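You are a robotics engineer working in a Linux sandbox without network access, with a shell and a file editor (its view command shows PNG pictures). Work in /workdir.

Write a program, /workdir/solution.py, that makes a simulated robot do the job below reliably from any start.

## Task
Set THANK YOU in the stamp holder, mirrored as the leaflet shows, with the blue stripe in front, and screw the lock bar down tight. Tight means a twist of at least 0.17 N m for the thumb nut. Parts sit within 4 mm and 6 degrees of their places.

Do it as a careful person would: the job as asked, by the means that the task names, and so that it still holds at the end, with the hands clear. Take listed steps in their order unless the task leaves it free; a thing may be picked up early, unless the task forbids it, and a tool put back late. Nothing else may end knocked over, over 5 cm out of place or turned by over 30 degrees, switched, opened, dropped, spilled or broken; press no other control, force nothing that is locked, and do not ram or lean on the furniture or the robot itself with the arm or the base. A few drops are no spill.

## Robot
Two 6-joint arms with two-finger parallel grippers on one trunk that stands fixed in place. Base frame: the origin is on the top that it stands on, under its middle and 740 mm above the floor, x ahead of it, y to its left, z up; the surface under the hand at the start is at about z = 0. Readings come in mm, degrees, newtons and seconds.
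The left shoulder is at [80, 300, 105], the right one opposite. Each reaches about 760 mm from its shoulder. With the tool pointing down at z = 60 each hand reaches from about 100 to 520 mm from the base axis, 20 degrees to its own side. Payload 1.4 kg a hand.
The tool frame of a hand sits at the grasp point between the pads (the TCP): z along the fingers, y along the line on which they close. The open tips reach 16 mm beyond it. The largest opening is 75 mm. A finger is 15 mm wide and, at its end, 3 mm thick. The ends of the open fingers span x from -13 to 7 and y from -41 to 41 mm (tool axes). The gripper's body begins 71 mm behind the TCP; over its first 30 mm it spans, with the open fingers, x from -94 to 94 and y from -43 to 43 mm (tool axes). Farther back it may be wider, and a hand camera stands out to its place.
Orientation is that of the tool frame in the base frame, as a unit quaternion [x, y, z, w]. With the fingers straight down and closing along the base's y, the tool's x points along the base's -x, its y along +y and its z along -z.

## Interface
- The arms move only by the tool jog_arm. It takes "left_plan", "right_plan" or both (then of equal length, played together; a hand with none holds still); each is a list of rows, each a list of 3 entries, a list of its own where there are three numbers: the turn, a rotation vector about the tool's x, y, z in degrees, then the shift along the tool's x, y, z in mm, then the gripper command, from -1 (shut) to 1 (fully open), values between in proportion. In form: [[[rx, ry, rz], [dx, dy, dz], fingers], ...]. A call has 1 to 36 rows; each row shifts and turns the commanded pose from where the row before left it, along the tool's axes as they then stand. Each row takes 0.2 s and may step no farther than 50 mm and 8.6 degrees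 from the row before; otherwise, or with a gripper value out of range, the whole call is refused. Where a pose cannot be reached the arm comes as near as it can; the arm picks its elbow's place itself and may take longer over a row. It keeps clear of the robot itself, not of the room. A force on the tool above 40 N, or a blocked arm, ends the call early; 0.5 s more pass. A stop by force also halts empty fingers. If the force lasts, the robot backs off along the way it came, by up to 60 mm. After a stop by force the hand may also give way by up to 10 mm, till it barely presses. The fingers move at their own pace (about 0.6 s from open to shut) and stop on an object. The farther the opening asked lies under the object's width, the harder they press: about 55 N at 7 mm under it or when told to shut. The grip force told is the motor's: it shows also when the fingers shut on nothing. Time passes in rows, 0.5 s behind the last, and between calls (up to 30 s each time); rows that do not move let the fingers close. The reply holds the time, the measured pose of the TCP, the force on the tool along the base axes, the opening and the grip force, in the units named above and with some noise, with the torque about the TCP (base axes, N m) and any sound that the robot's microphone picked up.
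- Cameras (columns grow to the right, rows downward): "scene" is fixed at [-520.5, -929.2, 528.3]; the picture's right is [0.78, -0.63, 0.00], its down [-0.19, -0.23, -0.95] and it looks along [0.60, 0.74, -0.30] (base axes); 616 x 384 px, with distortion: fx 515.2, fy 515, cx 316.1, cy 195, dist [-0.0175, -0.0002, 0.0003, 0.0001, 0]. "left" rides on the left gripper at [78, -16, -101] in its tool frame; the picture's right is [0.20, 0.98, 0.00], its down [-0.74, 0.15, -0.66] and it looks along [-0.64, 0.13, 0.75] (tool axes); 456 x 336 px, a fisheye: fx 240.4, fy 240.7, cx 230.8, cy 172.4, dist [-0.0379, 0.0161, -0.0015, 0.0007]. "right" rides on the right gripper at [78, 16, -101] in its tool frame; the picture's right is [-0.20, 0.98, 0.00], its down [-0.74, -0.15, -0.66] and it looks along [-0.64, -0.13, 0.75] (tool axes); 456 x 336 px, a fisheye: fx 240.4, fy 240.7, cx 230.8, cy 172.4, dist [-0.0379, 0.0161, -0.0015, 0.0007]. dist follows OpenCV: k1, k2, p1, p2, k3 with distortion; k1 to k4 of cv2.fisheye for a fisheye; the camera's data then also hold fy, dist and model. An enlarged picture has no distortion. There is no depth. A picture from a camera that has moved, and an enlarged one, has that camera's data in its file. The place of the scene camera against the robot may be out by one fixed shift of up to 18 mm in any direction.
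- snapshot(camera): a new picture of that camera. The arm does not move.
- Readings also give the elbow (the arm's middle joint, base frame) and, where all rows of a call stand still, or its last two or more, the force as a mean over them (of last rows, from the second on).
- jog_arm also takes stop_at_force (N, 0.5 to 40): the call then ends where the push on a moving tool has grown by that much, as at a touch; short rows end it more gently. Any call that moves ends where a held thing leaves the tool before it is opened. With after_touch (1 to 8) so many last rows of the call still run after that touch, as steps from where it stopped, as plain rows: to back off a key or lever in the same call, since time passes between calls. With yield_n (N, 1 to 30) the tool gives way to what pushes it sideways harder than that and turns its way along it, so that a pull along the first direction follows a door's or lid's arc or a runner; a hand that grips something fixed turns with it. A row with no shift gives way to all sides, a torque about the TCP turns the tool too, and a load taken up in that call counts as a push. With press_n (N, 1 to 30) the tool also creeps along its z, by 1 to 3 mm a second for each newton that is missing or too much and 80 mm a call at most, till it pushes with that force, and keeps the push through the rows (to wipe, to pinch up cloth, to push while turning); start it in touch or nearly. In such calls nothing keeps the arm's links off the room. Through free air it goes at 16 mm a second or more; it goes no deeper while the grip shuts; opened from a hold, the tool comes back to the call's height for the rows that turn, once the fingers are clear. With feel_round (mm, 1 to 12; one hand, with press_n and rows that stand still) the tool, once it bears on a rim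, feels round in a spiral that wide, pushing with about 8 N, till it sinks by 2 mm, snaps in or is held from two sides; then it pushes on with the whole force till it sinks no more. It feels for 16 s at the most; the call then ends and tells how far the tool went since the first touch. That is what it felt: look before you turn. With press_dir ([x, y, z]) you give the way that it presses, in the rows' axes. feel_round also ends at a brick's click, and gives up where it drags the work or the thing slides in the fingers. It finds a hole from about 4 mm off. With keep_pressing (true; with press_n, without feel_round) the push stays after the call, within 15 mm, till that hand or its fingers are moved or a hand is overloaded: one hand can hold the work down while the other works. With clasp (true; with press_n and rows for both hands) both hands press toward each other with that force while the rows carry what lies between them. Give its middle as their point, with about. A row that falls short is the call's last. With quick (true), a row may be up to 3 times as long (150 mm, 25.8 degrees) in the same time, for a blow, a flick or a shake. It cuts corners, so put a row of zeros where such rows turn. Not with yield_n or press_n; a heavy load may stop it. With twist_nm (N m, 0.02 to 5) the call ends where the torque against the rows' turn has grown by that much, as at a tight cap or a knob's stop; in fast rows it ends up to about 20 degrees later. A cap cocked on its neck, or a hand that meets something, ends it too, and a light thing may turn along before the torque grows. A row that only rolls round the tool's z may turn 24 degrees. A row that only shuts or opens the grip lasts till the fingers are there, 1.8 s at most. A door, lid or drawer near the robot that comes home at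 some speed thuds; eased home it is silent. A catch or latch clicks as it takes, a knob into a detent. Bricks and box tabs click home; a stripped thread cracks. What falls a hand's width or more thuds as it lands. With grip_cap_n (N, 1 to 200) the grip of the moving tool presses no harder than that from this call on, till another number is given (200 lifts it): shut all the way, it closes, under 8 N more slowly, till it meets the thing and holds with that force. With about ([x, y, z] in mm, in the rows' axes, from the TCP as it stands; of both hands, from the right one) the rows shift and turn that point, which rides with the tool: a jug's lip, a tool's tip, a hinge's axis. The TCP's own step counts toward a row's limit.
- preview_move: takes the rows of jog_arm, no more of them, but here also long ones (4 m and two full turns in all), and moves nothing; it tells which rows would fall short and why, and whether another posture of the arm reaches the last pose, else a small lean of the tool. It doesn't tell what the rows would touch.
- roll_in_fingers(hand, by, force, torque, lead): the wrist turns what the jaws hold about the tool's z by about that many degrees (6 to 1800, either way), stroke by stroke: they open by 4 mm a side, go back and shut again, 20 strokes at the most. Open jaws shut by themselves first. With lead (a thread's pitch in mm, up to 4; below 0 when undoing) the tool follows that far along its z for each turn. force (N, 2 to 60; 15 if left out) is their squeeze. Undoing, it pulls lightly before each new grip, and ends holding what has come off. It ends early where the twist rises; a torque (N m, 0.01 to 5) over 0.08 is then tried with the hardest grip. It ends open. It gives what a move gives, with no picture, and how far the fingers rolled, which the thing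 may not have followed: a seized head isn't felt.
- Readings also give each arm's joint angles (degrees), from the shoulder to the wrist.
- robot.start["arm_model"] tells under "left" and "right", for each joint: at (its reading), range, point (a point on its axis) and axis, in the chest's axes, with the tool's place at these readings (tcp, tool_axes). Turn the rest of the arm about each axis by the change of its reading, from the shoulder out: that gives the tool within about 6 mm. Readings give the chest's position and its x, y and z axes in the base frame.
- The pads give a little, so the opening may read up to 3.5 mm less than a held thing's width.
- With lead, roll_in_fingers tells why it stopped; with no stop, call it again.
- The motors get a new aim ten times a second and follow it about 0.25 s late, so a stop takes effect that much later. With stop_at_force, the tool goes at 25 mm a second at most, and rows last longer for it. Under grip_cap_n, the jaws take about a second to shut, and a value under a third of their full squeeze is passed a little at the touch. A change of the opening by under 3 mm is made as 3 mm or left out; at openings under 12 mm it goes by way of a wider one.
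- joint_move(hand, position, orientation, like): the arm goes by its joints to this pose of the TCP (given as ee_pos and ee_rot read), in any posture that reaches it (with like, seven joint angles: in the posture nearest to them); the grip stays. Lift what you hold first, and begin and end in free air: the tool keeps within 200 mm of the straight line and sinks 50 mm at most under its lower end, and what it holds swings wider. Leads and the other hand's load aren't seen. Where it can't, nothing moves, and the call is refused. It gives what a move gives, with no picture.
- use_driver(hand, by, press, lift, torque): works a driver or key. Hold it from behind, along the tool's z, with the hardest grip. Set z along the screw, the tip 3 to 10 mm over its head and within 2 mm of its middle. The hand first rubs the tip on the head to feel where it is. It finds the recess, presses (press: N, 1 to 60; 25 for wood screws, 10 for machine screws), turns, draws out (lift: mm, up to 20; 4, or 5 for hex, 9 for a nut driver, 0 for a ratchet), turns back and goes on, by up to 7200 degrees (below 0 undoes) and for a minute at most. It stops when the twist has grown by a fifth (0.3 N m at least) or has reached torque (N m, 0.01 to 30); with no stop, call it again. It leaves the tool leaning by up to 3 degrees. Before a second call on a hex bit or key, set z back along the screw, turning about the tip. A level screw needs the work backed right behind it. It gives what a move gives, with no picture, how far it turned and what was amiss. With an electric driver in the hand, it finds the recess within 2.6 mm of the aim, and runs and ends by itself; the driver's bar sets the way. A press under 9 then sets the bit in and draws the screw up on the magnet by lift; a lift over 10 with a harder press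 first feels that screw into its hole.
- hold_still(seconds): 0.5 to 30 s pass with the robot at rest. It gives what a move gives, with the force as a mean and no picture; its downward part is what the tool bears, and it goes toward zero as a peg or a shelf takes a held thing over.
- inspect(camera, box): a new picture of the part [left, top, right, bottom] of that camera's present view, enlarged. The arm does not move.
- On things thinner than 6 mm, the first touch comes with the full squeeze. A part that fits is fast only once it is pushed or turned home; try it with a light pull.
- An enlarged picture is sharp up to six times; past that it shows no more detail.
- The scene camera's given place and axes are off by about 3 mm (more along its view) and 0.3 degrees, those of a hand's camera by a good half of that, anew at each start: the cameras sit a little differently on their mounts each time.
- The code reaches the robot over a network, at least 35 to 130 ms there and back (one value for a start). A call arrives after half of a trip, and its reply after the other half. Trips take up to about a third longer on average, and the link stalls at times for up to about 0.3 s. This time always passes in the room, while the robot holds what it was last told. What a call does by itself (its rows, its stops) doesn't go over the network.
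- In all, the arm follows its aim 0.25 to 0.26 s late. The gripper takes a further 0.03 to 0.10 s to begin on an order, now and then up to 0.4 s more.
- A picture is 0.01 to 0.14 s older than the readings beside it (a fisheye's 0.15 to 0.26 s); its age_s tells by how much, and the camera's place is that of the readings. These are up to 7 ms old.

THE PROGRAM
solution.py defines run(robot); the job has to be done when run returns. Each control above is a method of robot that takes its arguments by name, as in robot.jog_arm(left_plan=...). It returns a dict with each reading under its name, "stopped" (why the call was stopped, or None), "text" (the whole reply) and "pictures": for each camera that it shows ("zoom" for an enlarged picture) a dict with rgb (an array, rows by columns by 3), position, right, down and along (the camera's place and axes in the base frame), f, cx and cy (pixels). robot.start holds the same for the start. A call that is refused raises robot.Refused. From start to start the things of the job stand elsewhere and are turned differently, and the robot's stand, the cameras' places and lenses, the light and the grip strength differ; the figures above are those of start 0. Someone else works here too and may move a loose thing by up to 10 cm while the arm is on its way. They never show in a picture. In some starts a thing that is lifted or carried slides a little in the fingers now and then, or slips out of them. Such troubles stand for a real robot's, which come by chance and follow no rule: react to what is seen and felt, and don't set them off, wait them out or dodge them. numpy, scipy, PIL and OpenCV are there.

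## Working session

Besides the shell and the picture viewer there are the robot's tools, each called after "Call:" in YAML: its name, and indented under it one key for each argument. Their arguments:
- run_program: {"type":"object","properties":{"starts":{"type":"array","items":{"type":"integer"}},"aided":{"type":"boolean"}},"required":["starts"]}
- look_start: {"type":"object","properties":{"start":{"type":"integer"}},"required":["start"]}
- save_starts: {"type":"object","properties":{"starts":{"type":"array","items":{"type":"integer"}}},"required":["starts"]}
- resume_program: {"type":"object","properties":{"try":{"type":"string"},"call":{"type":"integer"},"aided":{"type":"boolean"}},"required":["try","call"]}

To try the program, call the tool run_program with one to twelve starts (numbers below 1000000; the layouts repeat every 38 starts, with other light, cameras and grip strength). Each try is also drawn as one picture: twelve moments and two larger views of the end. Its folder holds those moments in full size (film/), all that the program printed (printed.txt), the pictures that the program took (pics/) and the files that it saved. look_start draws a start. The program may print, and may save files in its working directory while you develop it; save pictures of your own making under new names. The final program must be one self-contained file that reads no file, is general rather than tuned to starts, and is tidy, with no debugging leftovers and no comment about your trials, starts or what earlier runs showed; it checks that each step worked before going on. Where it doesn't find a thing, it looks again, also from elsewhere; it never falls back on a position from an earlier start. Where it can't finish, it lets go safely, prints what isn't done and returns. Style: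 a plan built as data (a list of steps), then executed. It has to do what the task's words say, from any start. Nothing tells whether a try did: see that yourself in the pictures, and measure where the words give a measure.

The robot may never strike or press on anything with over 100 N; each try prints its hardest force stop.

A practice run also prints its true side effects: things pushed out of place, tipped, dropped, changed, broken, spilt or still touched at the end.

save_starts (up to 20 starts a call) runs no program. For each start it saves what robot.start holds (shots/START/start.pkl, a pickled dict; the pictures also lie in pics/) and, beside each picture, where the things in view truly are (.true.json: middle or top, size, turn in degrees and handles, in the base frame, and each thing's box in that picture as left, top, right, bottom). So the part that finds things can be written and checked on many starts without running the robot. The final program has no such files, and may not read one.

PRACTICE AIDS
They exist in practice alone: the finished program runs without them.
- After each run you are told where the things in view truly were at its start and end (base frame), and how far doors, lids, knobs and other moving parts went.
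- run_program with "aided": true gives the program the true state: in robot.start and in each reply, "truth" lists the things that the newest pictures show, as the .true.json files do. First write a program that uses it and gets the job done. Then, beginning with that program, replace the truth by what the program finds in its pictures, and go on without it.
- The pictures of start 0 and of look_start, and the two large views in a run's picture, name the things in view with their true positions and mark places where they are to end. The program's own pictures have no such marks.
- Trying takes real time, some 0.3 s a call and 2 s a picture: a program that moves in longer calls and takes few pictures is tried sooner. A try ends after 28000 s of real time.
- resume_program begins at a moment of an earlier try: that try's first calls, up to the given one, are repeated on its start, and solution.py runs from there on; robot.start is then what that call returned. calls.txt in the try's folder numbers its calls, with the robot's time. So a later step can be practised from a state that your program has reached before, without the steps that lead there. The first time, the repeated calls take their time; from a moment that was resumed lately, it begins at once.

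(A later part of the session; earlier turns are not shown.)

```bash
cd /workdir && cat dev/parts/70_table.py dev/parts/80_look.py
```

```text
# ------------------------------------------------------ what is on the table

CLEAR = 62.0    # above all the parts of the stamp
TALLEST = 160   # of the things on the table, but for the leaflets
LEAFLET_SLOPE = 1.75


class Chart:
    """How high things stand, carved out of the space through which bare table was seen."""
    origin, step, levels = np.array([-150, -900]), 10, np.arange(0, 300, 20)

    def __init__(self, views, low_things):
        x, y, z = np.meshgrid(np.arange(-150, 800, self.step), np.arange(-900, 900, self.step), self.levels, indexing="ij")
        points = np.stack([x, y, z], -1).astype(np.float32)
        free = np.zeros(x.shape, bool)
        for view in views:
            to_camera = inv(view.camera())
            bare = bare_table(view).astype(np.uint8)
            low = bare.copy()
            for shape, place in low_things:
                view.fill(low, bounds(shape, to_camera @ place, 12))
            local = apply(to_camera, points)
            pixels = view.pixels(local)
            seen = view.shows(pixels) & (local[..., 2] > 40)
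            column, row = pixels[seen].round().astype(int).T
            free[seen] |= (bare[row, column] > 0) | (low[row, column] > 0) & (z[seen] > 50)
        for shape, place in low_things:
            local = apply(inv(place), points)[..., :2]
            free |= (abs(local) < np.abs([shape.low, shape.high]).max(0)[:2] + 20).all(3) & (z > 30)
        heights, x, y = np.cumprod(~free, 2).sum(2) * 20.0, x[..., 0], y[..., 0]
        # The robot is no part of the chart, and a leaflet, wider than all else, leans back from its foot.
        heights[(x < 145) & (abs(y) < 480)] = 0
        leaflet = ndimage.binary_erosion((heights > 0) & (x > 400), np.ones((5, 35)), border_value=1)
        leaflet = ndimage.binary_dilation(leaflet, np.ones((5, 43)), mask=heights > 0)
        behind = np.cumsum(np.cumsum(leaflet, 0) > 0, 0) * self.step
        near = ndimage.binary_dilation(behind > 0, np.ones((9, 1)))
        self.heights = np.maximum(behind * LEAFLET_SLOPE, np.minimum(heights, np.where(near, 40, TALLEST)))
        self.widened = {margin: ndimage.grey_dilation(self.heights, footprint=cv2.getStructuringElement(
            cv2.MORPH_ELLIPSE, (2 * margin // self.step + 1,) * 2)) for margin in (0, 10, 30)}

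    def height(self, points, margin):
        index = np.clip(((points[..., :2] - self.origin) / self.step).round().astype(int), 0, np.array(self.heights.shape) - 1)
        return self.widened[margin][index[..., 0], index[..., 1]]

    def hides(self, eye, point):
        """Whether something tall stands between the eye and a point of the table."""
        ray = np.linspace(np.r_[point, 15], eye, 40)
        return (self.height(ray, 0) > np.maximum(ray[:, 2], CLEAR)).sum() > 1

    def crowding(self, points):
        """How much of a body reaches into, or close to, what stands higher than the parts of the stamp."""
        z = np.maximum(points[:, 2], CLEAR)
        return sum(weight * (self.height(points, margin) > z).sum() for margin, weight in ((0, 1), (10, .6), (30, .15)))


@dataclass(eq=False)
class Thing:
    shape: object
    place: np.ndarray       # of a fitted thing: in the holder's axes
    weight: float = 0.0     # how much it has been seen


class Table:
    """What is known of the things: those that lie loose, and those fitted in the holder."""

    def __init__(self, calibration):
        self.calibration, self.loose, self.fitted, self.chart = calibration, [], [], None

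    def note(self, shape, place, weight):
        """Take in that a thing was seen lying there."""
        if self.on_holder(place):
            return None
        same = [thing for thing in self.loose if thing.shape is shape and apart(thing.place, place) < 22]
        self.loose = [thing for thing in self.loose if thing not in same]
        self.loose.append(Thing(shape, place, weight + sum(thing.weight for thing in same)))
        return self.loose[-1]

    def forget(self, place, but=None):
        self.loose = [thing for thing in self.loose if thing is but or apart(thing.place, place) > 14]

    def on_holder(self, place):
        x, y, _ = apply(inv(self.calibration.holder), place[:3, 3])
        return HOLDER.low[0] < x < HOLDER.high[0] and HOLDER.low[1] < y < HOLDER.high[1]

    def candidates(self, shape):
        """The loose things that may be of this shape, the likeliest first."""
        kinds = [shape] + FALLEN[shape]
        return sorted((thing for thing in self.loose if thing.shape in kinds),
                      key=lambda thing: (thing.shape is not shape, -thing.weight))

    def fitted_at(self, shape, x):
        return next((thing for thing in self.fitted if thing.shape is shape and abs(thing.place[0, 3] - x) < 35), None)

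    def fitted_boxes(self, but=None):
        """All but those at and beside this place in the holder."""
        return [box(thing.shape.low, thing.shape.high, self.calibration.holder @ thing.place, .3)
                for thing in self.fitted if but is None or apart(thing.place, but) > 27]

    def holder_boxes(self):
        return [(self.calibration.holder @ place, low, high) for place, low, high in HOLDER.parts]

    def loose_boxes(self, but=None):
        """All but the thing at this place."""
        return [box(thing.shape.low, thing.shape.high, thing.place) for thing in self.loose
                if but is None or apart(thing.place, but) > 14]

    def obstacles(self, but=None):
        """The loose things, the holder with all that goes into it, and the plates that the arms stand on."""
        holder = self.calibration.holder
        stands = [stand_of(side, self.calibration.error(side)) @ shift(*arm_foot(side)) for side in SIDES.values()]
        return (self.loose_boxes(but) + [box((-40, -116, -9), (40, 116, 52), stand) for stand in stands]
                + [box(HOLDER.low, HOLDER.high, holder), box((-57, -40, 0), (57, 40, 45), holder),
                   box((-85, -13, 0), (85, 13, 45), holder)])


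def clearance(points, boxes):
    """Least distance of any point from the boxes and the table; below zero if one is inside."""
    least, middle = 2 * points[:, 2].min() - 2, points.mean(0)
    for place, low, high in boxes:
        if norm(place[:2, 3] - middle[:2]) < 170 + max(high):
            local = apply(inv(place), points)
            beyond = np.maximum(low - local, local - high)
            least = min(least, (norm(np.maximum(beyond, 0), 1) + np.minimum(beyond.max(1), 0)).min())
    return least
# ----------------------------------------------------------------- looking

def in_camera(view, boxes):
    to_camera = inv(view.camera())
    return [(to_camera @ place, low, high) for place, low, high in boxes]


def square(centre, half):
    return corners((*(centre - half), 0), (*(centre + half), Block.relief))


class Load:
    """A thing in the fingers; its pose is kept against the hand's camera."""

    def __init__(self, arm, shape, held):
        self.arm, self.shape, self.taken, self.width = arm, shape, held, arm.width
        self.local = inv(arm.camera_on_tool) @ held
        self.cov = np.diag(np.array([.35, .7, .5, .8, 1.2, .9]) ** 2)

    @property
    def held(self):
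        return self.arm.camera_on_tool @ self.local

    @property
    def place(self):
        return self.arm.tool @ self.held

    def is_there(self):
        return self.arm.width > self.width - 6

    def look(self):
        """Measure how it sits in the fingers; tells whether it could be made out."""
        arm, shape = self.arm, self.shape
        if not self.is_there():
            raise Trouble("it slipped out")
        view = arm.zoom(bounds(shape, self.place, 10))
        view.hand = view.hand_mask(0, -3)
        fingers = [box((-20, side * (arm.width / 2 - .4), -30), (8, side * (arm.width / 2 + 9), 16.5), view.tool)
                   for side in (-1, 1)]
        across = abs(self.held[1, :3])
        spread = np.r_[1.5 + 2.5 * across, 3 - across]
        sight = fit_shape(view, shape, self.local, 1.5, .4 * spread, fingers)
        for reach in (4, 10):
            shifted = fit_shape(view, shape, self.local, reach, spread * reach / 4, fingers, starts=reach)
            sight = shifted if shifted.score > sight.score + .05 else sight
            if sight.score > .42:
                break
        if sight.score < .3:
            return False
        change = to_vector(inv(self.local) @ sight.pose)
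        if change @ np.linalg.solve(self.cov + sight.cov, change) > 20:
            self.cov += np.diag(np.r_[.3 + 6 * across, 4 - 3.7 * across] ** 2)
        gain = self.cov @ np.linalg.inv(self.cov + sight.cov)
        self.local = self.local @ from_vector(gain @ change)
        self.cov += np.diag(np.r_[.05 + .15 * across, .1 - .05 * across] ** 2) - gain @ self.cov
        return True


class Eyes:
    """Looks through the hands' cameras, and keeps the table and the calibration up to date."""

    def __init__(self, table):
        self.table, self.calibration, self.has_holder = table, table.calibration, False

    def find_holder(self, arm, view, centre, half):
        """Look for the holder by its stripe."""
        guesses = holder_guesses(view, centre, half)
        for pair in zip(guesses[::2], guesses[1::2]):
            close = arm.zoom(np.vstack([bounds(HOLDER, guess, 10) for guess in pair]))
            if close is None:
                continue
            to_camera = inv(close.camera())
            sights = [fit_shape(close, HOLDER, to_camera @ guess, 12, (4, 4, 4, 10, 10, 20),
                                [box(t.shape.low, t.shape.high, to_camera @ guess @ t.place) for t in self.table.fitted], 3)
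                      for guess in pair]
            sight = max(sights, key=lambda s: s.score)
            if sight.score < .42 or sight.shown < .3:
                continue
            if self.has_holder and self.calibration.observe(close, sight, 6, ITSELF) is not None:
                return True
            before = self.calibration.mean.copy(), self.calibration.cov.copy()
            self.calibration.reset_holder(close.camera() @ sight.pose)
            if self.calibration.observe(close, sight, 6, ITSELF) is not None:
                self.has_holder = True
                return True
            self.calibration.mean, self.calibration.cov = before
        return False

    def see_holder(self, arm, covers=(), reach=5):
        """Measure the hand's place against the holder; tells whether that could be made out."""
        holder = self.calibration.holder
        view = arm.zoom(bounds(HOLDER, holder, 12))
        if view is not None:
            covers = in_camera(view, list(covers) + self.table.fitted_boxes() + self.table.loose_boxes())
            sight = fit_shape(view, HOLDER, inv(view.camera()) @ holder, reach, (1, 1, 1, 6, 6, 6), covers, starts=2)
            sight.cov /= max(sight.shown, .1) ** 2
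            if sight.score > .3 and self.calibration.observe(view, sight, 5, ITSELF) is not None:
                return True
            self.calibration.loosen_holder(2, 1)
            if sight.score > .5 and sight.shown > .6:
                self.calibration.loosen_arm(arm.side)
            if sight.score > .42 and self.calibration.observe(view, sight, 6, ITSELF) is not None:
                return True
        return self.find_holder(arm, arm.snapshot(), holder[:2, 3], 220)

    def see_part(self, arm, shape, part, covers=()):
        """Measure the hand's place against a stud or a nut with this pose in the holder; tells whether it is there."""
        place = self.calibration.holder @ part
        view = arm.zoom(bounds(shape, place, 9))
        if view is None:
            return False
        sight = fit_shape(view, shape, inv(view.camera()) @ place, 4, (.3, .3, .3, 2, 2, 2), in_camera(view, covers), starts=3)
        if sight.score < .55 or sight.shown < .8:
            return False
        self.calibration.loosen_holder(.7, 0)
        return self.calibration.observe(view, sight, 5, part) is not None

    def see_blocks(self, arm, blocks):
        """Measure how far along its row each of these fitted blocks stands; gives those seen to sit properly."""
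        holder, seated = self.calibration.holder, []
        view = arm.zoom(np.vstack([bounds(block.shape, holder @ block.place, 14) for block in blocks]))
        for block in blocks if view else ():
            hiding = self.table.holder_boxes() + self.table.fitted_boxes(block.place)
            for x in block.place[0, 3] + np.array([0, 6, -6, 12, -12]):
                guess = shift(np.clip(x, 10 - POCKET_END, POCKET_END - 10), block.place[1, 3], FLOOR)
                beside = [box(block.shape.low, block.shape.high, holder @ guess @ shift(20.5 * side), .3)
                          for side in {np.sign(other.place[0, 3] - block.place[0, 3]) for other in self.table.fitted
                                       if other is not block and apart(other.place, block.place) < 27}]
                sight = fit_shape(view, block.shape, inv(view.camera()) @ holder @ guess, 4, (2, 2, 3, 3, 2, 3),
                                  in_camera(view, hiding + beside), 3)
                off = to_vector(inv(holder @ guess) @ standing(view.camera(), block.shape, sight, FLOOR))
                likeness, shape, turn = read_glyph(view, sight.pose)
                if likeness > .7 and shape is block.shape and turn % (360 / shape.turns) == 0 \
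                        and abs(off[4]) < 2.4 and abs(off[2]) < 5:
                    block.place = guess @ shift(off[3])
                    seated.append(block)
                    break
        return seated

    def see_bars(self, arm, view, centre, half):
        """View and sight of the bar, wherever a dark strip turns out to be it."""
        for guess in bar_guesses(view, centre, half):
            close = arm.zoom(bounds(BAR, guess, 20))
            if close is not None:
                sight, shape = max(((fit_shape(close, shape, inv(close.camera()) @ guess, 10, (2, 2, 4, 6, 6, 6), starts=2), shape)
                                    for shape in [BAR] + FALLEN[BAR] * bool(self.table.chart)), key=lambda fit: fit[0].score)
                if sight.score > .42 and sight.shown > .5:
                    yield close, shape, sight

    def known_in(self, view, loose=True):
        """Shape and pose, in a camera's axes, of the known things."""
        to_camera = inv(view.camera())
        return ([(thing.shape, to_camera @ self.calibration.holder @ thing.place) for thing in self.table.fitted]
                + [(thing.shape, to_camera @ thing.place) for thing in self.table.loose if loose])

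    def see_small_things(self, arm, centre, half):
        """View, shape and sight of the blocks and nuts in a square of the table, as far as they show well."""
        view = arm.zoom(square(centre, half))
        if view is None:
            return []
        if arm.load:
            view.fill(view.hand, bounds(arm.load.shape, arm.load.local, 3))
        found, chart, camera = blocks_in(view, centre, half + 20), self.table.chart, view.camera()
        for finder in (any_nuts_in, fallen_blocks_in) if chart else ():
            found += finder(view, centre, half + 20, [(shape, sight.pose) for shape, sight in found] + self.known_in(view, False))
        if not chart:
            found += nuts_in(view, centre, half + 20)
        return [(view, shape, sight) for shape, sight in found
                if view.f > sight.pose[2, 3] and camera[2, 3] > .53 * norm(sight.pose[:3, 3])
                and not (chart and chart.hides(camera[:3, 3], (camera @ sight.pose)[:2, 3]))]

    def measure(self, arm, shape, place, reach=5):
        """The exact place of a thing that lies about there, or None."""
        view = arm.zoom(bounds(shape, place, 2 * reach))
        if view is None:
            return None
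        covers = in_camera(view, self.table.loose_boxes(place) + self.table.holder_boxes())
        sight = fit_shape(view, shape, inv(view.camera()) @ place, reach, (2, 2, 4, 5, 5, 5), covers, starts=3)
        return self.calibration.observe(view, sight, 7) if sight.score > .4 else None

    def take_in(self, found):
        """Note what a close look has shown, in place of what was thought to lie there; gives those things."""
        things = []
        for view, shape, sight in found:
            if not self.table.on_holder(standing(view.camera(), shape, sight)) and self.calibration.observe(view, sight, 7) is not None:
                things.append(self.table.note(shape, standing(view.camera(), shape, sight), 2 + sight.score))
                self.table.forget(things[-1].place, but=things[-1])
        return things

    def look_over(self, arm, centre, half):
        return self.take_in(self.see_small_things(arm, centre, half))

    def look_round(self, arm, point, for_bar):
        """Look closely at whatever shows near a point that no known thing accounts for."""
        view = arm.snapshot()
        if for_bar:
            return self.take_in(list(self.see_bars(arm, view, point, 260)))
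        spots = [spot for spot in spots_in(view, 300, self.known_in(view))
                 if not self.table.chart.hides(view.camera()[:3, 3], spot) and not self.table.on_holder(shift(*spot))]
        for spot in sorted(spots, key=lambda spot: norm(spot - point))[:5]:
            self.look_over(arm, spot, 45)

    def scan(self, arm, seen):
        """Search all that a raised camera shows; adds the camera, shape and sight of what it finds to seen."""
        view = arm.snapshot()
        below = view.camera()[:2, 3]
        self.find_holder(arm, view, below, 400)
        known = [standing(camera(), shape, sight)[:2, 3] for camera, shape, sight in seen]
        spots = [spot for spot in spots_in(view, 360) if sum(norm(spot - place) < 25 for place in known) < 2]
        found = list(self.see_bars(arm, view, below, 420))
        for _ in range(5):
            if spots:
                group = np.array([spot for spot in spots if abs(spot - spots[0]).max() < 120])
                centre = (group.min(0) + group.max(0)) / 2
                found += self.see_small_things(arm, centre, 125)
                spots = [spot for spot in spots[1:] if abs(spot - centre).max() > 100]
        for close, shape, sight in found:
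            if not self.table.on_holder(standing(close.camera(), shape, sight)) and \
                    self.calibration.observe(close, sight, 7) is not None:
                seen.append((close.camera, shape, sight))
        return view
```

```bash
cd /workdir && cat dev/straytest.py dev/samples.py dev/x_onto.py dev/wrapper.py dev/tracer.py; cat dev/hooks.py | head -150
```

```text
import sys; sys.path.insert(0,'/workdir/dev')
from samples import *
import time
S=samples(sys.argv[1]); ims=[]
pick=[int(a) for a in sys.argv[2:]] or range(len(S))
for k in pick:
    run,name,idx,t,alls=S[k]; j,vs=views(run,idx); shape=dict(P.BLOCKS,bar=P.BAR,nut=P.NUT)[name]; solid=P.SOLIDS[shape]; t0=time.time()
    st=[P.stuff_in(v,solid,j.eyes.known_in(v)) for v in vs]
    place,w=P.find_stray(solid,vs,st,j.table.holder_boxes()+j.table.fitted_boxes()+j.table.loose_boxes(),j.holder[:2,3])
    p=P.inv(j.holder)@place; near=min(alls,key=lambda a:P.norm(a[:3]-p[:3,3]),default=np.zeros(5))
    print(k,run[9:],name,'w %.2f'%w,p[:3,3].round(),'err',(p[:3,3]-near[:3]).round(),'tilt %.0f/%.0f'%(P.tilt_of(p),near[4]),'' if t is not None else 'OFF','%.0fs'%(time.time()-t0),flush=True)
    row=[]
    for v in (vs[0],vs[-1]):
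        px=v.pixels(P.apply(P.inv(v.camera())@place,solid.vertices)); c=px.mean(0); h=max(45,np.ptp(px,axis=0).max()*.6); K=75/h
        M=np.array([[K,0,75-K*c[0]],[0,K,75-K*c[1]]]); im=cv2.warpAffine(v.picture['rgb'][...,::-1].copy(),M,(150,150))
        cv2.polylines(im,[cv2.convexHull(((px-c)*K+75).round().astype(np.int32))],True,(0,255,0),1); row.append(im)
    im=np.hstack(row); cv2.putText(im,'%d %.2f'%(k,w),(3,14),0,.5,(0,0,255),1); ims.append(im)
ims+=[ims[0]*0]*(-len(ims)%5)
cv2.imwrite('/tmp/a.png',np.vstack([np.hstack(ims[k:k+5]) for k in range(0,len(ims),5)]))
import sys; sys.path.insert(0,'/workdir/dev')
from exact import *
import re,prog as P,os
def samples(prefix='043'):
    f='/tmp/samples_%s.pkl'%prefix; out=[]
    for d in sorted(glob.glob('/workdir/runs/%s_*'%prefix)):
        before=[]
        for l in open(d+'/out.txt'):
            m=re.match(r'SAMPLE (\w+) (\[.*?\]) TRUE (.*)',l)
            if m:
                tr=[np.array(list(map(float,t))) for t in re.findall(r'\[(-?\d+) (-?\d+) (-?\d+) y(-?\d+) t(\d+)\]',m[3])]
                new=[t for t in tr if not any(abs(t[:3]-b[:3]).max()<3 for b in before)]; before+=new
                out.append((d.split('/')[-1],m[1],eval(m[2]),new[0] if new else None,list(before)))
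    return out
def views(run,idx):
    R=Fake(run,None); j=P.Job(R); vs=[]
    shapes=dict(P.BLOCKS,bar=P.BAR,nut=P.NUT); st=R.L[idx[-1]][3]
    j.calibration.mean,j.calibration.cov=st['mean'].copy(),st['cov'].astype(float); j.calibration.moved=lambda *a:None
    j.table.fitted=[P.Thing(shapes[n],p) for n,p in st['fitted']]; j.table.loose=[P.Thing(shapes[n],p) for n,p in st['loose'] if n in shapes]
    for i in idx:
        cam=R.L[i][1]['camera']; arm=j.arms[cam=='right']; arm.aim=R.L[i][3]['aim'][cam]
        k=max(k for k in range(i) if cam+'_gripper_width' in R.L[k][2]); arm.read(R.L[k][2])
        v=arm.view_of(list(R.reply(i)['pictures'].values())[0]); m=R.L[i][3]['mean']
        j.calibration.mean=m.copy(); c=P.inv(j.holder)@v.camera(); j.calibration.mean=st['mean'].copy(); c=j.holder@c
        v.camera=lambda c=c:c; vs.append(v)
    j.eyes.has_holder=True; j.arm=arm
    return j,vs
if __name__=='__main__':
    ims=[]
    for run,name,idx,t,_ in samples():
        if t is None: continue
        j,vs=views(run,idx); v=vs[0]
        H=j.holder; g=np.dstack(np.meshgrid(np.arange(-105,105,.7),np.arange(62,-68,-.7),t[2]))
        im=P.sample(v.picture['rgb'],v.pixels(P.apply(P.inv(v.camera())@H,g)))[...,::-1].copy()
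        cv2.putText(im,run[9:]+' '+name,(3,14),0,.5,(0,0,255),1); ims.append(im)
    ims+=[ims[0]*0]*(-len(ims)%5)
    cv2.imwrite('/tmp/a.png',np.vstack([np.hstack(ims[k:k+5]) for k in range(0,len(ims),5)]))
"""dev: lets parts fall onto the holder and takes pictures of them"""
import numpy as np,contextlib,os,re
import prog as P
def script(R):
    job=P.Job(R); start=int(re.search(r'start(\d+)',os.getcwd())[1]); rng=np.random.default_rng(start)
    k=[0,2,3,5,6,8,9,10,10,10,12,12][start%12]
    for step in P.PLAN[:4+k]: P.carry_out(job,*step)
    def drop(shape,goal,lift,off):
        goal=job.fetch(shape,[goal],lift); arm=job.arm
        job.travel(arm,arm.joints_near(job.carrying(P.shift(off[0],off[1],P.CLEAR-goal[2,3]+rng.uniform(0,12))@goal@P.flat(0,0,off[2]))))
        arm.grip(70); arm.load=None
        arm.follow([arm.joints_near(P.shift(z=45)@arm.tool)]); idx=[]
        for arm in job.viewpoints(job.holder[:2,3],125):
            job.eyes.see_holder(arm); arm.zoom(P.bounds(P.HOLDER,job.holder,30)); idx.append(R.n)
        print('SAMPLE',shape.name,idx,R.J['tr'](shape.name))
    for n in range(3):
        with contextlib.suppress(P.Trouble):
            if k<10 and n<2:
                _,_,name,row,x=P.PLAN[4+min(k+n,9)]
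                if k+n>9: continue
                off=(rng.uniform(-6,0),-2.5*row+rng.uniform(-6,6),rng.uniform(-8,8)) if (start+n)%2 else (rng.uniform(-50,50)-x,rng.uniform(-35,35)-row*21,rng.uniform(-30,30))
                drop(P.BLOCKS[name],P.shift(x,row*P.POCKET_MIDDLE,P.FLOOR),P.shift(z=43),off)
            elif k==10 and n==0:
                drop(P.BAR,P.shift(z=36),P.shift(z=26),(rng.uniform(-30,30),rng.uniform(-25,25),rng.uniform(-20,20)))
            elif k>=10 or n==2:
                x=rng.choice([-70,70])
                drop(P.NUT,P.shift(x,0,36),P.shift(z=26),(rng.uniform(-8,8),rng.uniform(-8,8),0) if n==1 else (rng.uniform(-60,60)-x,rng.uniform(-30,30),0))
    print('finished')
import sys; sys.path.insert(0,'/workdir/dev')
import prog, tracer
run=tracer.traced(prog,None)
"""dev wrapper: runs prog.run with a trace in out.txt, a picture-free log.pkl"""
import sys,pickle,re,time,contextlib,traceback,functools,resource
import numpy as np, cv2
cv2.setNumThreads(1)
np.set_printoptions(precision=1,suppress=True,linewidth=200)
class Log:
    def __init__(s,robot):
        s.r=robot; s.start=robot.start; s.Refused=robot.Refused; s.log=[]; s.n=0; s.clock=0; s.pics=0; s.truth=[]; s.f=open('log.pkl','wb'); s.add('start',{},robot.start)
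    def add(s,n,k,r):
        r=dict(r)
        if r.get('pictures'): r['pictures']={c:dict(p,rgb=cv2.imencode('.jpg',p['rgb'],[1,97,cv2.IMWRITE_JPEG_SAMPLING_FACTOR,cv2.IMWRITE_JPEG_SAMPLING_FACTOR_444])[1]) for c,p in r['pictures'].items()}
        pickle.dump((n,k,r,s.state() if r.get('pictures') and s.n else None),s.f); s.f.flush()
    def state(s):
        j=s.J['j']; th=lambda ts:[(t.shape.name,t.place.copy()) for t in ts]
        return dict(mean=j.calibration.mean.copy(),cov=j.calibration.cov.astype(np.float32),fitted=th(j.table.fitted),loose=th(j.table.loose),
                    aim={a.name:a.aim for a in j.arms},load=j.load and (j.load.shape.name,j.load.local.copy()))
    def __getattr__(s,n):
        def f(**k):
            try: r=getattr(s.r,n)(**k)
            except s.Refused as e: print('   REFUSED',n,e); raise
            s.n+=1; s.add(n,k,r); s.clock=r.get('clock',s.clock)
            s.truth=r.get('truth') or s.truth
            if n in('snapshot','inspect'): s.pics+=1
            elif n!='preview_move':
                odd=[l for l in r['text'].split('\n') if l.strip() and not re.match(r'(stops so far|clock|left_|right_|chest|left joints allow|right joints allow)',l) and not re.match(r'(done|ran|moved)\b[^;:]*$',l)]
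                if odd: print('   #%d %s:'%(s.n,n),' | '.join(odd)[:300])
            return r
        return f
def traced(P,script=None):
    def run(robot):
        out=sys.stdout
        with open('out.txt','w',buffering=1) as f, contextlib.redirect_stdout(f):
            R=Log(robot); import hooks; hooks.install(P,R)
            try: (script or P.run)(R)
            except Exception: traceback.print_exc(file=f); print('CRASH',file=out)
            print('END clock %.0f calls %d pics %d cpu %.0f mem %d'%(R.clock,R.n,R.pics,time.process_time(),resource.getrusage(0).ru_maxrss//1000))
        print(open('out.txt').read().strip().split('\n')[-2][:100])
    return run
import numpy as np, functools
def install(P,R):
    J={}
    def wrap(cls,name,before=None,after=None):
        f=getattr(cls,name)
        def g(*a,**k):
            if before: before(*a,**k)
            r=f(*a,**k)
            if after: after(r,*a,**k)
            return r
        setattr(cls,name,g)
    say=lambda *a:print('%4d %4.0f'%(R.n,R.clock),*a)
    xyy=lambda p:'(%.0f %.0f %.0f)'%(p[0,3],p[1,3],P.yaw_of(p))
    wrap(P.Job,'__init__',None,lambda r,j,*a:J.update(j=j))
    co=P.carry_out
    def carry_out(job,title,*a):
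        say('=====',title); return co(job,title,*a)
    P.carry_out=carry_out
    def tr(name):
        H=[t for t in R.truth if 'holder' in t['name']]
        if not H: return ''
        H=P.flat(*H[0]['centre'][:2],H[0]['yaw'])@P.shift(y=3.5); o=[]
        for t in R.truth:
            if 'yaw' not in t or 'centre' not in t: continue
            n=t['name'].replace('letter ','').replace(' block','').replace('lock ','').replace('thumb ','')
            p=P.inv(H)@P.flat(*t['centre'][:2],t['yaw'],t['centre'][2])
            if n.lower()==name.lower() and abs(p[0,3])<100 and abs(p[1,3])<60: o.append('%s[%.0f %.0f %.0f y%.0f t%.0f]'%(n,*p[:3,3],P.yaw_of(p),t['tilt']))
        return 'TRUE '+' '.join(o)
    J['tr']=tr
    def surveyed(r,j): say('holder',xyy(j.holder),' '.join('%s%s%.1f'%(t.shape.name,xyy(t.place),t.weight) for t in j.table.loose),'pics',R.pics)
    wrap(P.Job,'survey',None,surveyed)
    def planned(m,pl,thing,*a):
        g=m.grasp; t=g.pose@P.tool_down(0,0,0,0)
        say('move',thing.shape.name,g.arm.name,'turn %.0f lean %.0f'%(P.yaw_of(t),P.tilt_of(t)*np.sign(np.cos(np.radians(P.yaw_of(t)))*g.pose[0,2]+np.sin(np.radians(P.yaw_of(t)))*g.pose[1,2]+1e-9)),'sway %.0f'%P.to_vector(P.inv(g.pose)@g.reach)[0],xyy(m.source),'->',xyy(m.target),'effort %.1f'%m.effort,'last' if m.last else 'DETOUR')
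    wrap(P.Planner,'next_move',None,planned); wrap(P.Planner,'aside',None,planned)
    wrap(P.Job,'approach',None,lambda r,j,t,m:r or say('NOT THERE',t.shape.name))
    wrap(P.Job,'take',None,lambda r,j,s,m:say(' took w%.1f'%j.arm.width,P.to_vector(m.grasp.pose@j.load.held)))
    fs=P.fit_shape
    def fit_shape(view,shape,guess,*a,**k):
        s=fs(view,shape,guess,*a,**k); J['fit']=(s,P.to_vector(P.inv(guess)@s.pose)); return s
    P.fit_shape=fit_shape
    last=lambda:'%.2f %.2f s%.1f %s'%(J['fit'][0].score,J['fit'][0].shown,J['fit'][0].surprise,J['fit'][1])
    wrap(P.Load,'look',None,lambda r,l:say('  load',last(),P.to_vector(P.inv(l.taken)@l.held)))
    wrap(P.Eyes,'see_holder',None,lambda r,*a,**k:say('  holder',last(),'' if r else 'UNSEEN'))
    wrap(P.Eyes,'find_holder',None,lambda r,e,a,*b:r and say('  find_holder',a.name,last(),xyy(e.calibration.holder)))
    wrap(P.Eyes,'measure',None,lambda r,*a,**k:say('  measure',last()))
    def eased(r,arm,*a,**k):
        j=J['j']
        if j.load: say('  at',P.to_vector(P.inv(j.holder)@j.load.place) if P.apart(j.holder,j.load.place)<100 else j.load.place[:3,3])
    wrap(P.Arm,'ease',None,eased)
    wrap(P.Eyes,'see_blocks',None,lambda r,e,a,bs,*c:say(' blocks',' '.join('%s %.1f%s %s'%(b.shape.name,b.place[0,3],'' if b in r else ' UNSEEN',tr(b.shape.name)[5:]) for b in bs)))
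    wrap(P.Job,'bar_is_down',None,lambda r,j:say(' bar down',r,tr('bar'))); wrap(P.Job,'work_down',None,lambda r,j,x:say(' worked',x,tr('bar')))
    wrap(P.Job,'rub',None,lambda r,j,*a:say('  rubbed tcp z %.1f'%j.arm.tool[2,3],tr(j.load.shape.name if j.load else 'bar')))
    wrap(P.Eyes,'see_part',None,lambda r,e,a,s,*b:say('  part',type(s).__name__,last(),r,tr('nut')))
    wrap(P.Arm,'passable',None,lambda r,a,p:r==len(p) or say('  blocked',r,len(p)))
    wrap(P.Job,'best_stroke',None,lambda r,*a:say(' stroke',r[0].name,r[1:]))
    wrap(P.Job,'twist',None,lambda r,j,a,n,*b:say('  twist tz %.2f z %.1f to %d'%(r,n.place[2,3],b[1])))
    wrap(P.Job,'recover',lambda j:say('RECOVER'))
    def fallen(r,v,*a):
        for sh,si in r: say('  fallen',sh.name,'%.0f'%sh.high[2],xyy(P.standing(v.camera(),sh,si)),'%.2f %.2f'%(si.score,si.shown),'z%.1f'%(v.camera()@si.pose)[2,3])
    wrap(P,'fallen_blocks_in',None,fallen); wrap(P,'any_nuts_in',None,lambda r,*a:fallen([f for f in r if f[0] is not P.NUT],*a))
    wrap(P.Job,'search',lambda j,s,p:say('SEARCH',s.name,p))
    wrap(P.Job,'set_down',None,lambda r,j,p:say(' set down',xyy(p),'tilt %.0f'%P.tilt_of(p)))
    wrap(P.Arm,'can_jiggle',None,lambda r,a,t:r or say('  CRAMPED'))
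    wrap(P.Arm,'slide',None,lambda r,a,*t,**k:say('  slid',a.miss(t[-1])))
    import pickle
    def dump(r,j): pickle.dump((j.calibration.mean,j.calibration.cov,j.table.chart.heights),open('state.pkl','wb'))
    wrap(P.Job,'calibrate',None,dump)
    R.J=J
    return J
```

```bash
cd /workdir && cat dev/ed.py && sed -n 1,208p dev/parts/30_shapes.py
```

```text
def sub(p,a,b,n=1):
    p='/workdir/dev/parts/'+p; s=open(p).read(); assert s.count(a)>=1,(p,a); open(p,'w').write(s.replace(a,b) if n==0 else s.replace(a,b,n))
def between(p,a,b,new):
    p='/workdir/dev/parts/'+p; s=open(p).read(); i=s.index(a); j=s.index(b,i) if b else len(s); open(p,'w').write(s[:i]+new+s[j:])
# ------------------------------------------------------- the things' shapes

# The holder's origin is on the table under the middle of its rib; x runs along the rib, and the
# blue stripe lies toward -y.
FLOOR, RIB_TOP, WALL_TOP = 12.0, 17.85, 22.65
POCKET_END, POCKET_INNER, POCKET_MIDDLE, POCKET_OUTER = 51.1, 9.0, 21.53, 34.07
LAST_LANE = 38.7     # a block passes the end wall safely with its middle no farther out
STUD_X, STUD_TOP = 70.0, 42.0
SWEPT_RADIUS = 113.0  # the holder needs this much room to turn
FRONT_YAW = -90.0     # the turn at which its stripe is toward the robot
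THREAD_TOP, PITCH = 36.0, 1.0   # a nut drops onto its stud till its foot is this high
NUT_SEAT = 29.85      # and is screwed down to this height


def box(low, high, place=np.eye(4), inset=0.0):
    return place, np.minimum(low, high) + inset, np.maximum(low, high) - inset


class Holder:
    rough, depth_error, turn_error = .2, .001, (.1, .1, .1)
    low, high = (-90, -51.8, 2), (90, 44.85, FLOOR)
    stripe_middle = -46.5
    parts = ([box(low, high, inset=.25), box((-82.7, -POCKET_INNER, 0), (82.7, POCKET_INNER, RIB_TOP), inset=.25)]
             + [box((-57, s * POCKET_OUTER, 0), (57, s * 39.8, WALL_TOP), inset=.25) for s in (-1, 1)]
             + [box((t * POCKET_END, s * POCKET_INNER, 0), (t * 57, s * 39.8, WALL_TOP), inset=.25)
                for s in (-1, 1) for t in (-1, 1)]
             + [box((s * STUD_X - 5, -5, 0), (s * STUD_X + 5, 5, STUD_TOP)) for s in (-1, 1)])

    def __init__(self):
        step, (x, front, back, z) = 4, (40.05, -50.45, -42.6, 12.7)
        end, inner, outer, top = POCKET_END, POCKET_INNER, POCKET_OUTER, WALL_TOP
        lines = [((-x, front, z), (x, front, z), (0, -1, 0), BLUE), ((-x, back, z), (x, back, z), (0, 1, 0), BLUE)]
        for s in (-1, 1):
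            lines += [((s * x, front, z), (s * x, back, z), (s, 0, 0), BLUE),
                      ((-end, s * outer, top), (end, s * outer, top), (0, s, 0), RIM),
                      ((-57, s * 39.8, top), (57, s * 39.8, top), (0, -s, 0), FOLD),
                      ((-82.7, s * inner, RIB_TOP), (82.7, s * inner, RIB_TOP), (0, -s, 0), RIM),
                      ((s * 82.7, -inner, RIB_TOP), (s * 82.7, inner, RIB_TOP), (-s, 0, 0), FOLD)]
            for t in (-1, 1):
                lines += [((t * end, s * inner, top), (t * end, s * outer, top), (t, 0, 0), RIM),
                          ((t * 57, s * inner, top), (t * 57, s * 39.8, top), (-t, 0, 0), FOLD)]
        self.lines = np.vstack([straight_edge(*line, step) for line in lines])

    def edges(self, eye):
        edges = np.vstack(box_edges(self.low, self.high, eye, PLATE, FOLD, (4, 4, 4)) + [self.lines])
        return edges[~hidden(edges[:, :3], eye, self.parts)]


class Stud:
    """The part of a stud that stands out of the lock bar; its origin is the middle of its tip."""
    rough, depth_error, turn_error = .15, .05, (100, 100, 100)
    low, high = (-3, -3, -11), (3, 3, 0)
    radius, tip_radius, chamfer = 2.95, 2.05, 1.2

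    def edges(self, eye):
        toward = eye * (1, 1, 0) / norm(eye[:2])
        shoulder = round_edge((0, 0, -self.chamfer), self.radius, 1, FOLD, 36)
        flanks = [straight_edge(self.radius * side + (0, 0, self.low[2]), self.radius * side, side, FOLD, .5)
                  for side in np.outer((-1, 1), np.cross((0, 0, 1), toward))]
        return np.vstack(flanks + [shoulder[abs(shoulder[:, 6:9] @ toward + .3) < .35],
                                   round_edge((0, 0, 0), self.tip_radius, 1, FOLD, 24)])


HOLDER, STUD = Holder(), Stud()

# The middle lines of each letter's strokes, as seen on its block from above.
RING = [(5.6 * np.cos(t), 7.1 * np.sin(t)) for t in np.linspace(0, 2 * np.pi, 25)]
BOWL = [(5.5 * np.cos(t), -1.8 - 5.4 * np.sin(t)) for t in np.linspace(0, np.pi, 13)]
STROKES = {
    "T": [[(-7, 7), (7, 7)], [(0, 7), (0, -8.5)]],
    "H": [[(-5.5, -8.5), (-5.5, 8.5)], [(5.5, -8.5), (5.5, 8.5)], [(-5.5, 0), (5.5, 0)]],
    "A": [[(-6.1, -8.1), (0, 8.1), (6.1, -8.1)], [(-4, -3.2), (4, -3.2)]],
    "N": [[(-5.7, -8.5), (-5.7, 8.5)], [(5.7, -8.5), (5.7, 8.5)], [(-5.3, -7.7), (5.3, 7.7)]],
    "K": [[(5.7, -8.5), (5.7, 8.5)], [(-6.1, 7.7), (4.8, -1.9)], [(-6.1, -7.7), (1.2, 1.2)]],
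    "Y": [[(0, -8.5), (0, -.7)], [(-6.2, 7.6), (0, -.7), (6.2, 7.6)]],
    "O": [RING + RING[1:2]],
    "U": [[(5.5, 8.5)] + BOWL + [(-5.5, 8.5)]],
    "V": [[(-6.1, 8.1), (0, -8.1), (6.1, 8.1)]],
    "E": [[(5.4, -8.5), (5.4, 8.5)], [(-5.6, 7), (5.4, 7)], [(-4.2, 0), (5.4, 0)], [(-5.6, -7), (5.4, -7)]],
    "L": [[(5.4, -8.5), (5.4, 8.5)], [(-5.8, -7), (5.4, -7)]],
}
STROKE_WIDTH = 3.0
SPARE_LETTERS = ("V", "E", "L")


def glyph_outlines(name):
    """Polygons that together cover a glyph."""
    if name == "heart":
        t = np.linspace(0, 2 * np.pi, 60)
        y = 13 * np.cos(t) - 5 * np.cos(2 * t) - 2 * np.cos(3 * t) - np.cos(4 * t)
        return [np.c_[7.8 * np.sin(t) ** 3, .495 * y + 1.2]]
    outlines = []
    for line in map(np.array, STROKES[name]):
        across = np.diff(line, axis=0)[:, ::-1] * (1.0, -1.0)
        across *= STROKE_WIDTH / 2 / norm(across, 1)[:, None]
        outlines += [np.array([a + n, b + n, b - n, a - n]) for a, b, n in zip(line, line[1:], across)]
        outlines += [np.array([p + m, p + n, p - m, p - n]) for p, m, n in zip(line[1:], across, across[1:])]
    return outlines


class Block:
    """A wooden block with a raised glyph, upright toward +y; its origin is the middle of its foot."""
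    rough, depth_error, turn_error = .2, .005, (.5, .5, .5)
    low, high = (-10, -12, 0), (10, 12, 30)
    relief = 33.0
    grips, grip_height, lean, sways = (0, 90, 180, 270), 23, 10, (0, -14, 14, -28, 28)
    raster, half = 10, 16

    def __init__(self, name):
        self.name = name
        self.turns = 2 if name in ("H", "N", "O") else 1
        self.mask = np.zeros((2 * self.half * self.raster + 1,) * 2, np.uint8)
        for outline in glyph_outlines(name):
            cv2.fillPoly(self.mask, [((outline + self.half) * self.raster).round().astype(np.int32)], 1)
        rim = np.vstack([c[::10, 0] for c in cv2.findContours(self.mask, cv2.RETR_LIST, cv2.CHAIN_APPROX_NONE)[0]])
        slope = np.dstack(np.gradient(cv2.GaussianBlur(self.mask.astype(np.float32), (0, 0), 5))[::-1])[rim[:, 1], rim[:, 0]]
        straight = norm(slope, 1) > .92 * np.median(norm(slope, 1))
        self.rim = rim[straight] / self.raster - self.half
        self.outward = -slope[straight] / norm(slope[straight], 1)[:, None]

    def inked(self, points):
        index = np.clip(((points + self.half) * self.raster).round().astype(int), 0, len(self.mask) - 1)
        return self.mask[index[..., 1], index[..., 0]] > 0

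    def edges(self, eye):
        edges = box_edges(self.low, self.high, eye, WOOD, FOLD, (1.2, 1.2, 1.2), .5)
        if eye[2] > self.relief + 5:
            facing = ((eye[:2] - self.rim) * self.outward).sum(1) > 0
            z = np.where(facing, self.high[2], self.relief)
            run = (eye[:2] - self.rim) / (eye[2] - z)[:, None]
            heights = np.linspace(self.high[2], self.relief, 6)[:, None] - z
            clear = ~self.inked(self.rim + .5 * self.outward + heights[..., None] * run).any(0)
            outward = np.c_[self.outward, np.zeros(len(z))]
            edges.append(edge_points(np.c_[self.rim, z], np.cross((0, 0, 1), outward), outward, INK)[clear])
        return np.vstack(edges)


class Bar:
    """The lock bar, with its length along x."""
    name, turns = "bar", 2
    rough, depth_error, turn_error = .2, .012, (2.5, 1, .2)
    low, high = (-82.2, -8.75, 0), (82.2, 8.75, 12)
    hole = 3.75
    grips, grip_height, lean, sways = (0,), 12.5, 5, (0,)

    def edges(self, eye):
        return np.vstack(box_edges(self.low, self.high, eye, INK, None, (5, .8, 1.5), .7)
                         + [round_edge((s * STUD_X, 0, self.high[2]), self.hole, 1, INK, 32) for s in (-1, 1)])


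class Nut:
    """A knurled thumb nut."""
    name, turns = "nut", 12
    rough, depth_error, turn_error = .4, .01, (2, 2, 1000)
    low, high = (-12.5, -12.5, 0), (12.5, 12.5, 13)
    radius, hole, boss, boss_radius = 12.2, 3.2, 3.9, 6.8
    grips, grip_height, lean, sways = (0,), 11.5, 0, (0, -10, 10)

    def edges(self, eye):
        edges = drum_edges(self.radius, (self.boss, self.high[2]), eye, BRASS, 48)
        if eye[2] < self.boss + .25 * norm(eye):
            edges += drum_edges(self.boss_radius, (0, self.boss), eye, BRASS if eye[2] > -.5 * norm(eye) else FOLD, 48)[:-1]
        if abs(eye[2] - self.boss) > .15 * norm(eye):
            edges.append(round_edge((0, 0, self.high[2] * (eye[2] > 0)), self.hole, 1, FOLD, 20))
        return np.vstack(edges)


class Wood:
    """The body of a block as a plain box, whatever its glyph; on a side, the glyph is at its +x end."""
    name = "block"

    def __init__(self, length, width, top, bottom=0):
        self.low, self.high = (-length / 2, -width / 2, bottom), (length / 2, width / 2, top)

    def edges(self, eye):
        return np.vstack(box_edges(self.low, self.high, eye, WOOD, FOLD, (1.2, 1.2, 5), .5))


class Fallen:
    """A shape that is not on its foot, but has the pose lying.

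    Turned by tip and let go, it drops onto its foot, or onto a side if it was upside down.
    """
    rough, depth_error, turn_error = .25, .005, (1, 1, 1)
    lean, sways = 0, (0, -14, 14)

    def __init__(self, shape, lying, grip_height, turns=1, grips=(0, 180), tip=rot_y(-74), tipping_leans=(34, 42)):
        self.shape, self.lying, self.name = shape, lying, "fallen " + shape.name
        self.grip_height, self.turns, self.grips, self.tipping_leans = grip_height, turns, grips, tipping_leans
        self.low, self.high = (tuple(end(bounds(shape, lying), 0)) for end in (np.min, np.max))
        self.tipped = shift(z=-bounds(self, pose(tip))[:, 2].min()) @ pose(tip)

    def edges(self, eye):
        edges = self.shape.edges(apply(inv(self.lying), eye))
        edges[:, :9] = (edges[:, :9].reshape(-1, 3) @ self.lying[:3, :3].T).reshape(-1, 9)
        edges[:, :3] += self.lying[:3, 3]
        return edges


BLOCKS = {name: Block(name) for name in list(STROKES) + ["heart"]}
BAR, NUT = Bar(), Nut()
FALLEN_BLOCKS = [Fallen(Wood(30, 24, 20), pose(), 12), Fallen(Wood(30, 20, 24), pose(), 16),
                 Fallen(Wood(20, 24, 33, 3), pose(), 25, 2, Block.grips)]
NUT_ON_RIM = Fallen(NUT, pose(rot_y(90), (-10, 0, NUT.radius)), 10)
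NUT_ON_HEAD = Fallen(NUT, pose(rot_y(180), (0, 0, NUT.high[2])), 8, 12, (0,))
BAR_ON_SIDE = Fallen(BAR, pose(rot_x(90), (0, 6, 8.75)), 17, 2, (0,), rot_x(48), (0, 10, -10))
ROUND = (NUT, NUT_ON_HEAD)
FALLEN = {BAR: [BAR_ON_SIDE], NUT: [NUT_ON_RIM, NUT_ON_HEAD]} | dict.fromkeys(BLOCKS.values(), FALLEN_BLOCKS)
```

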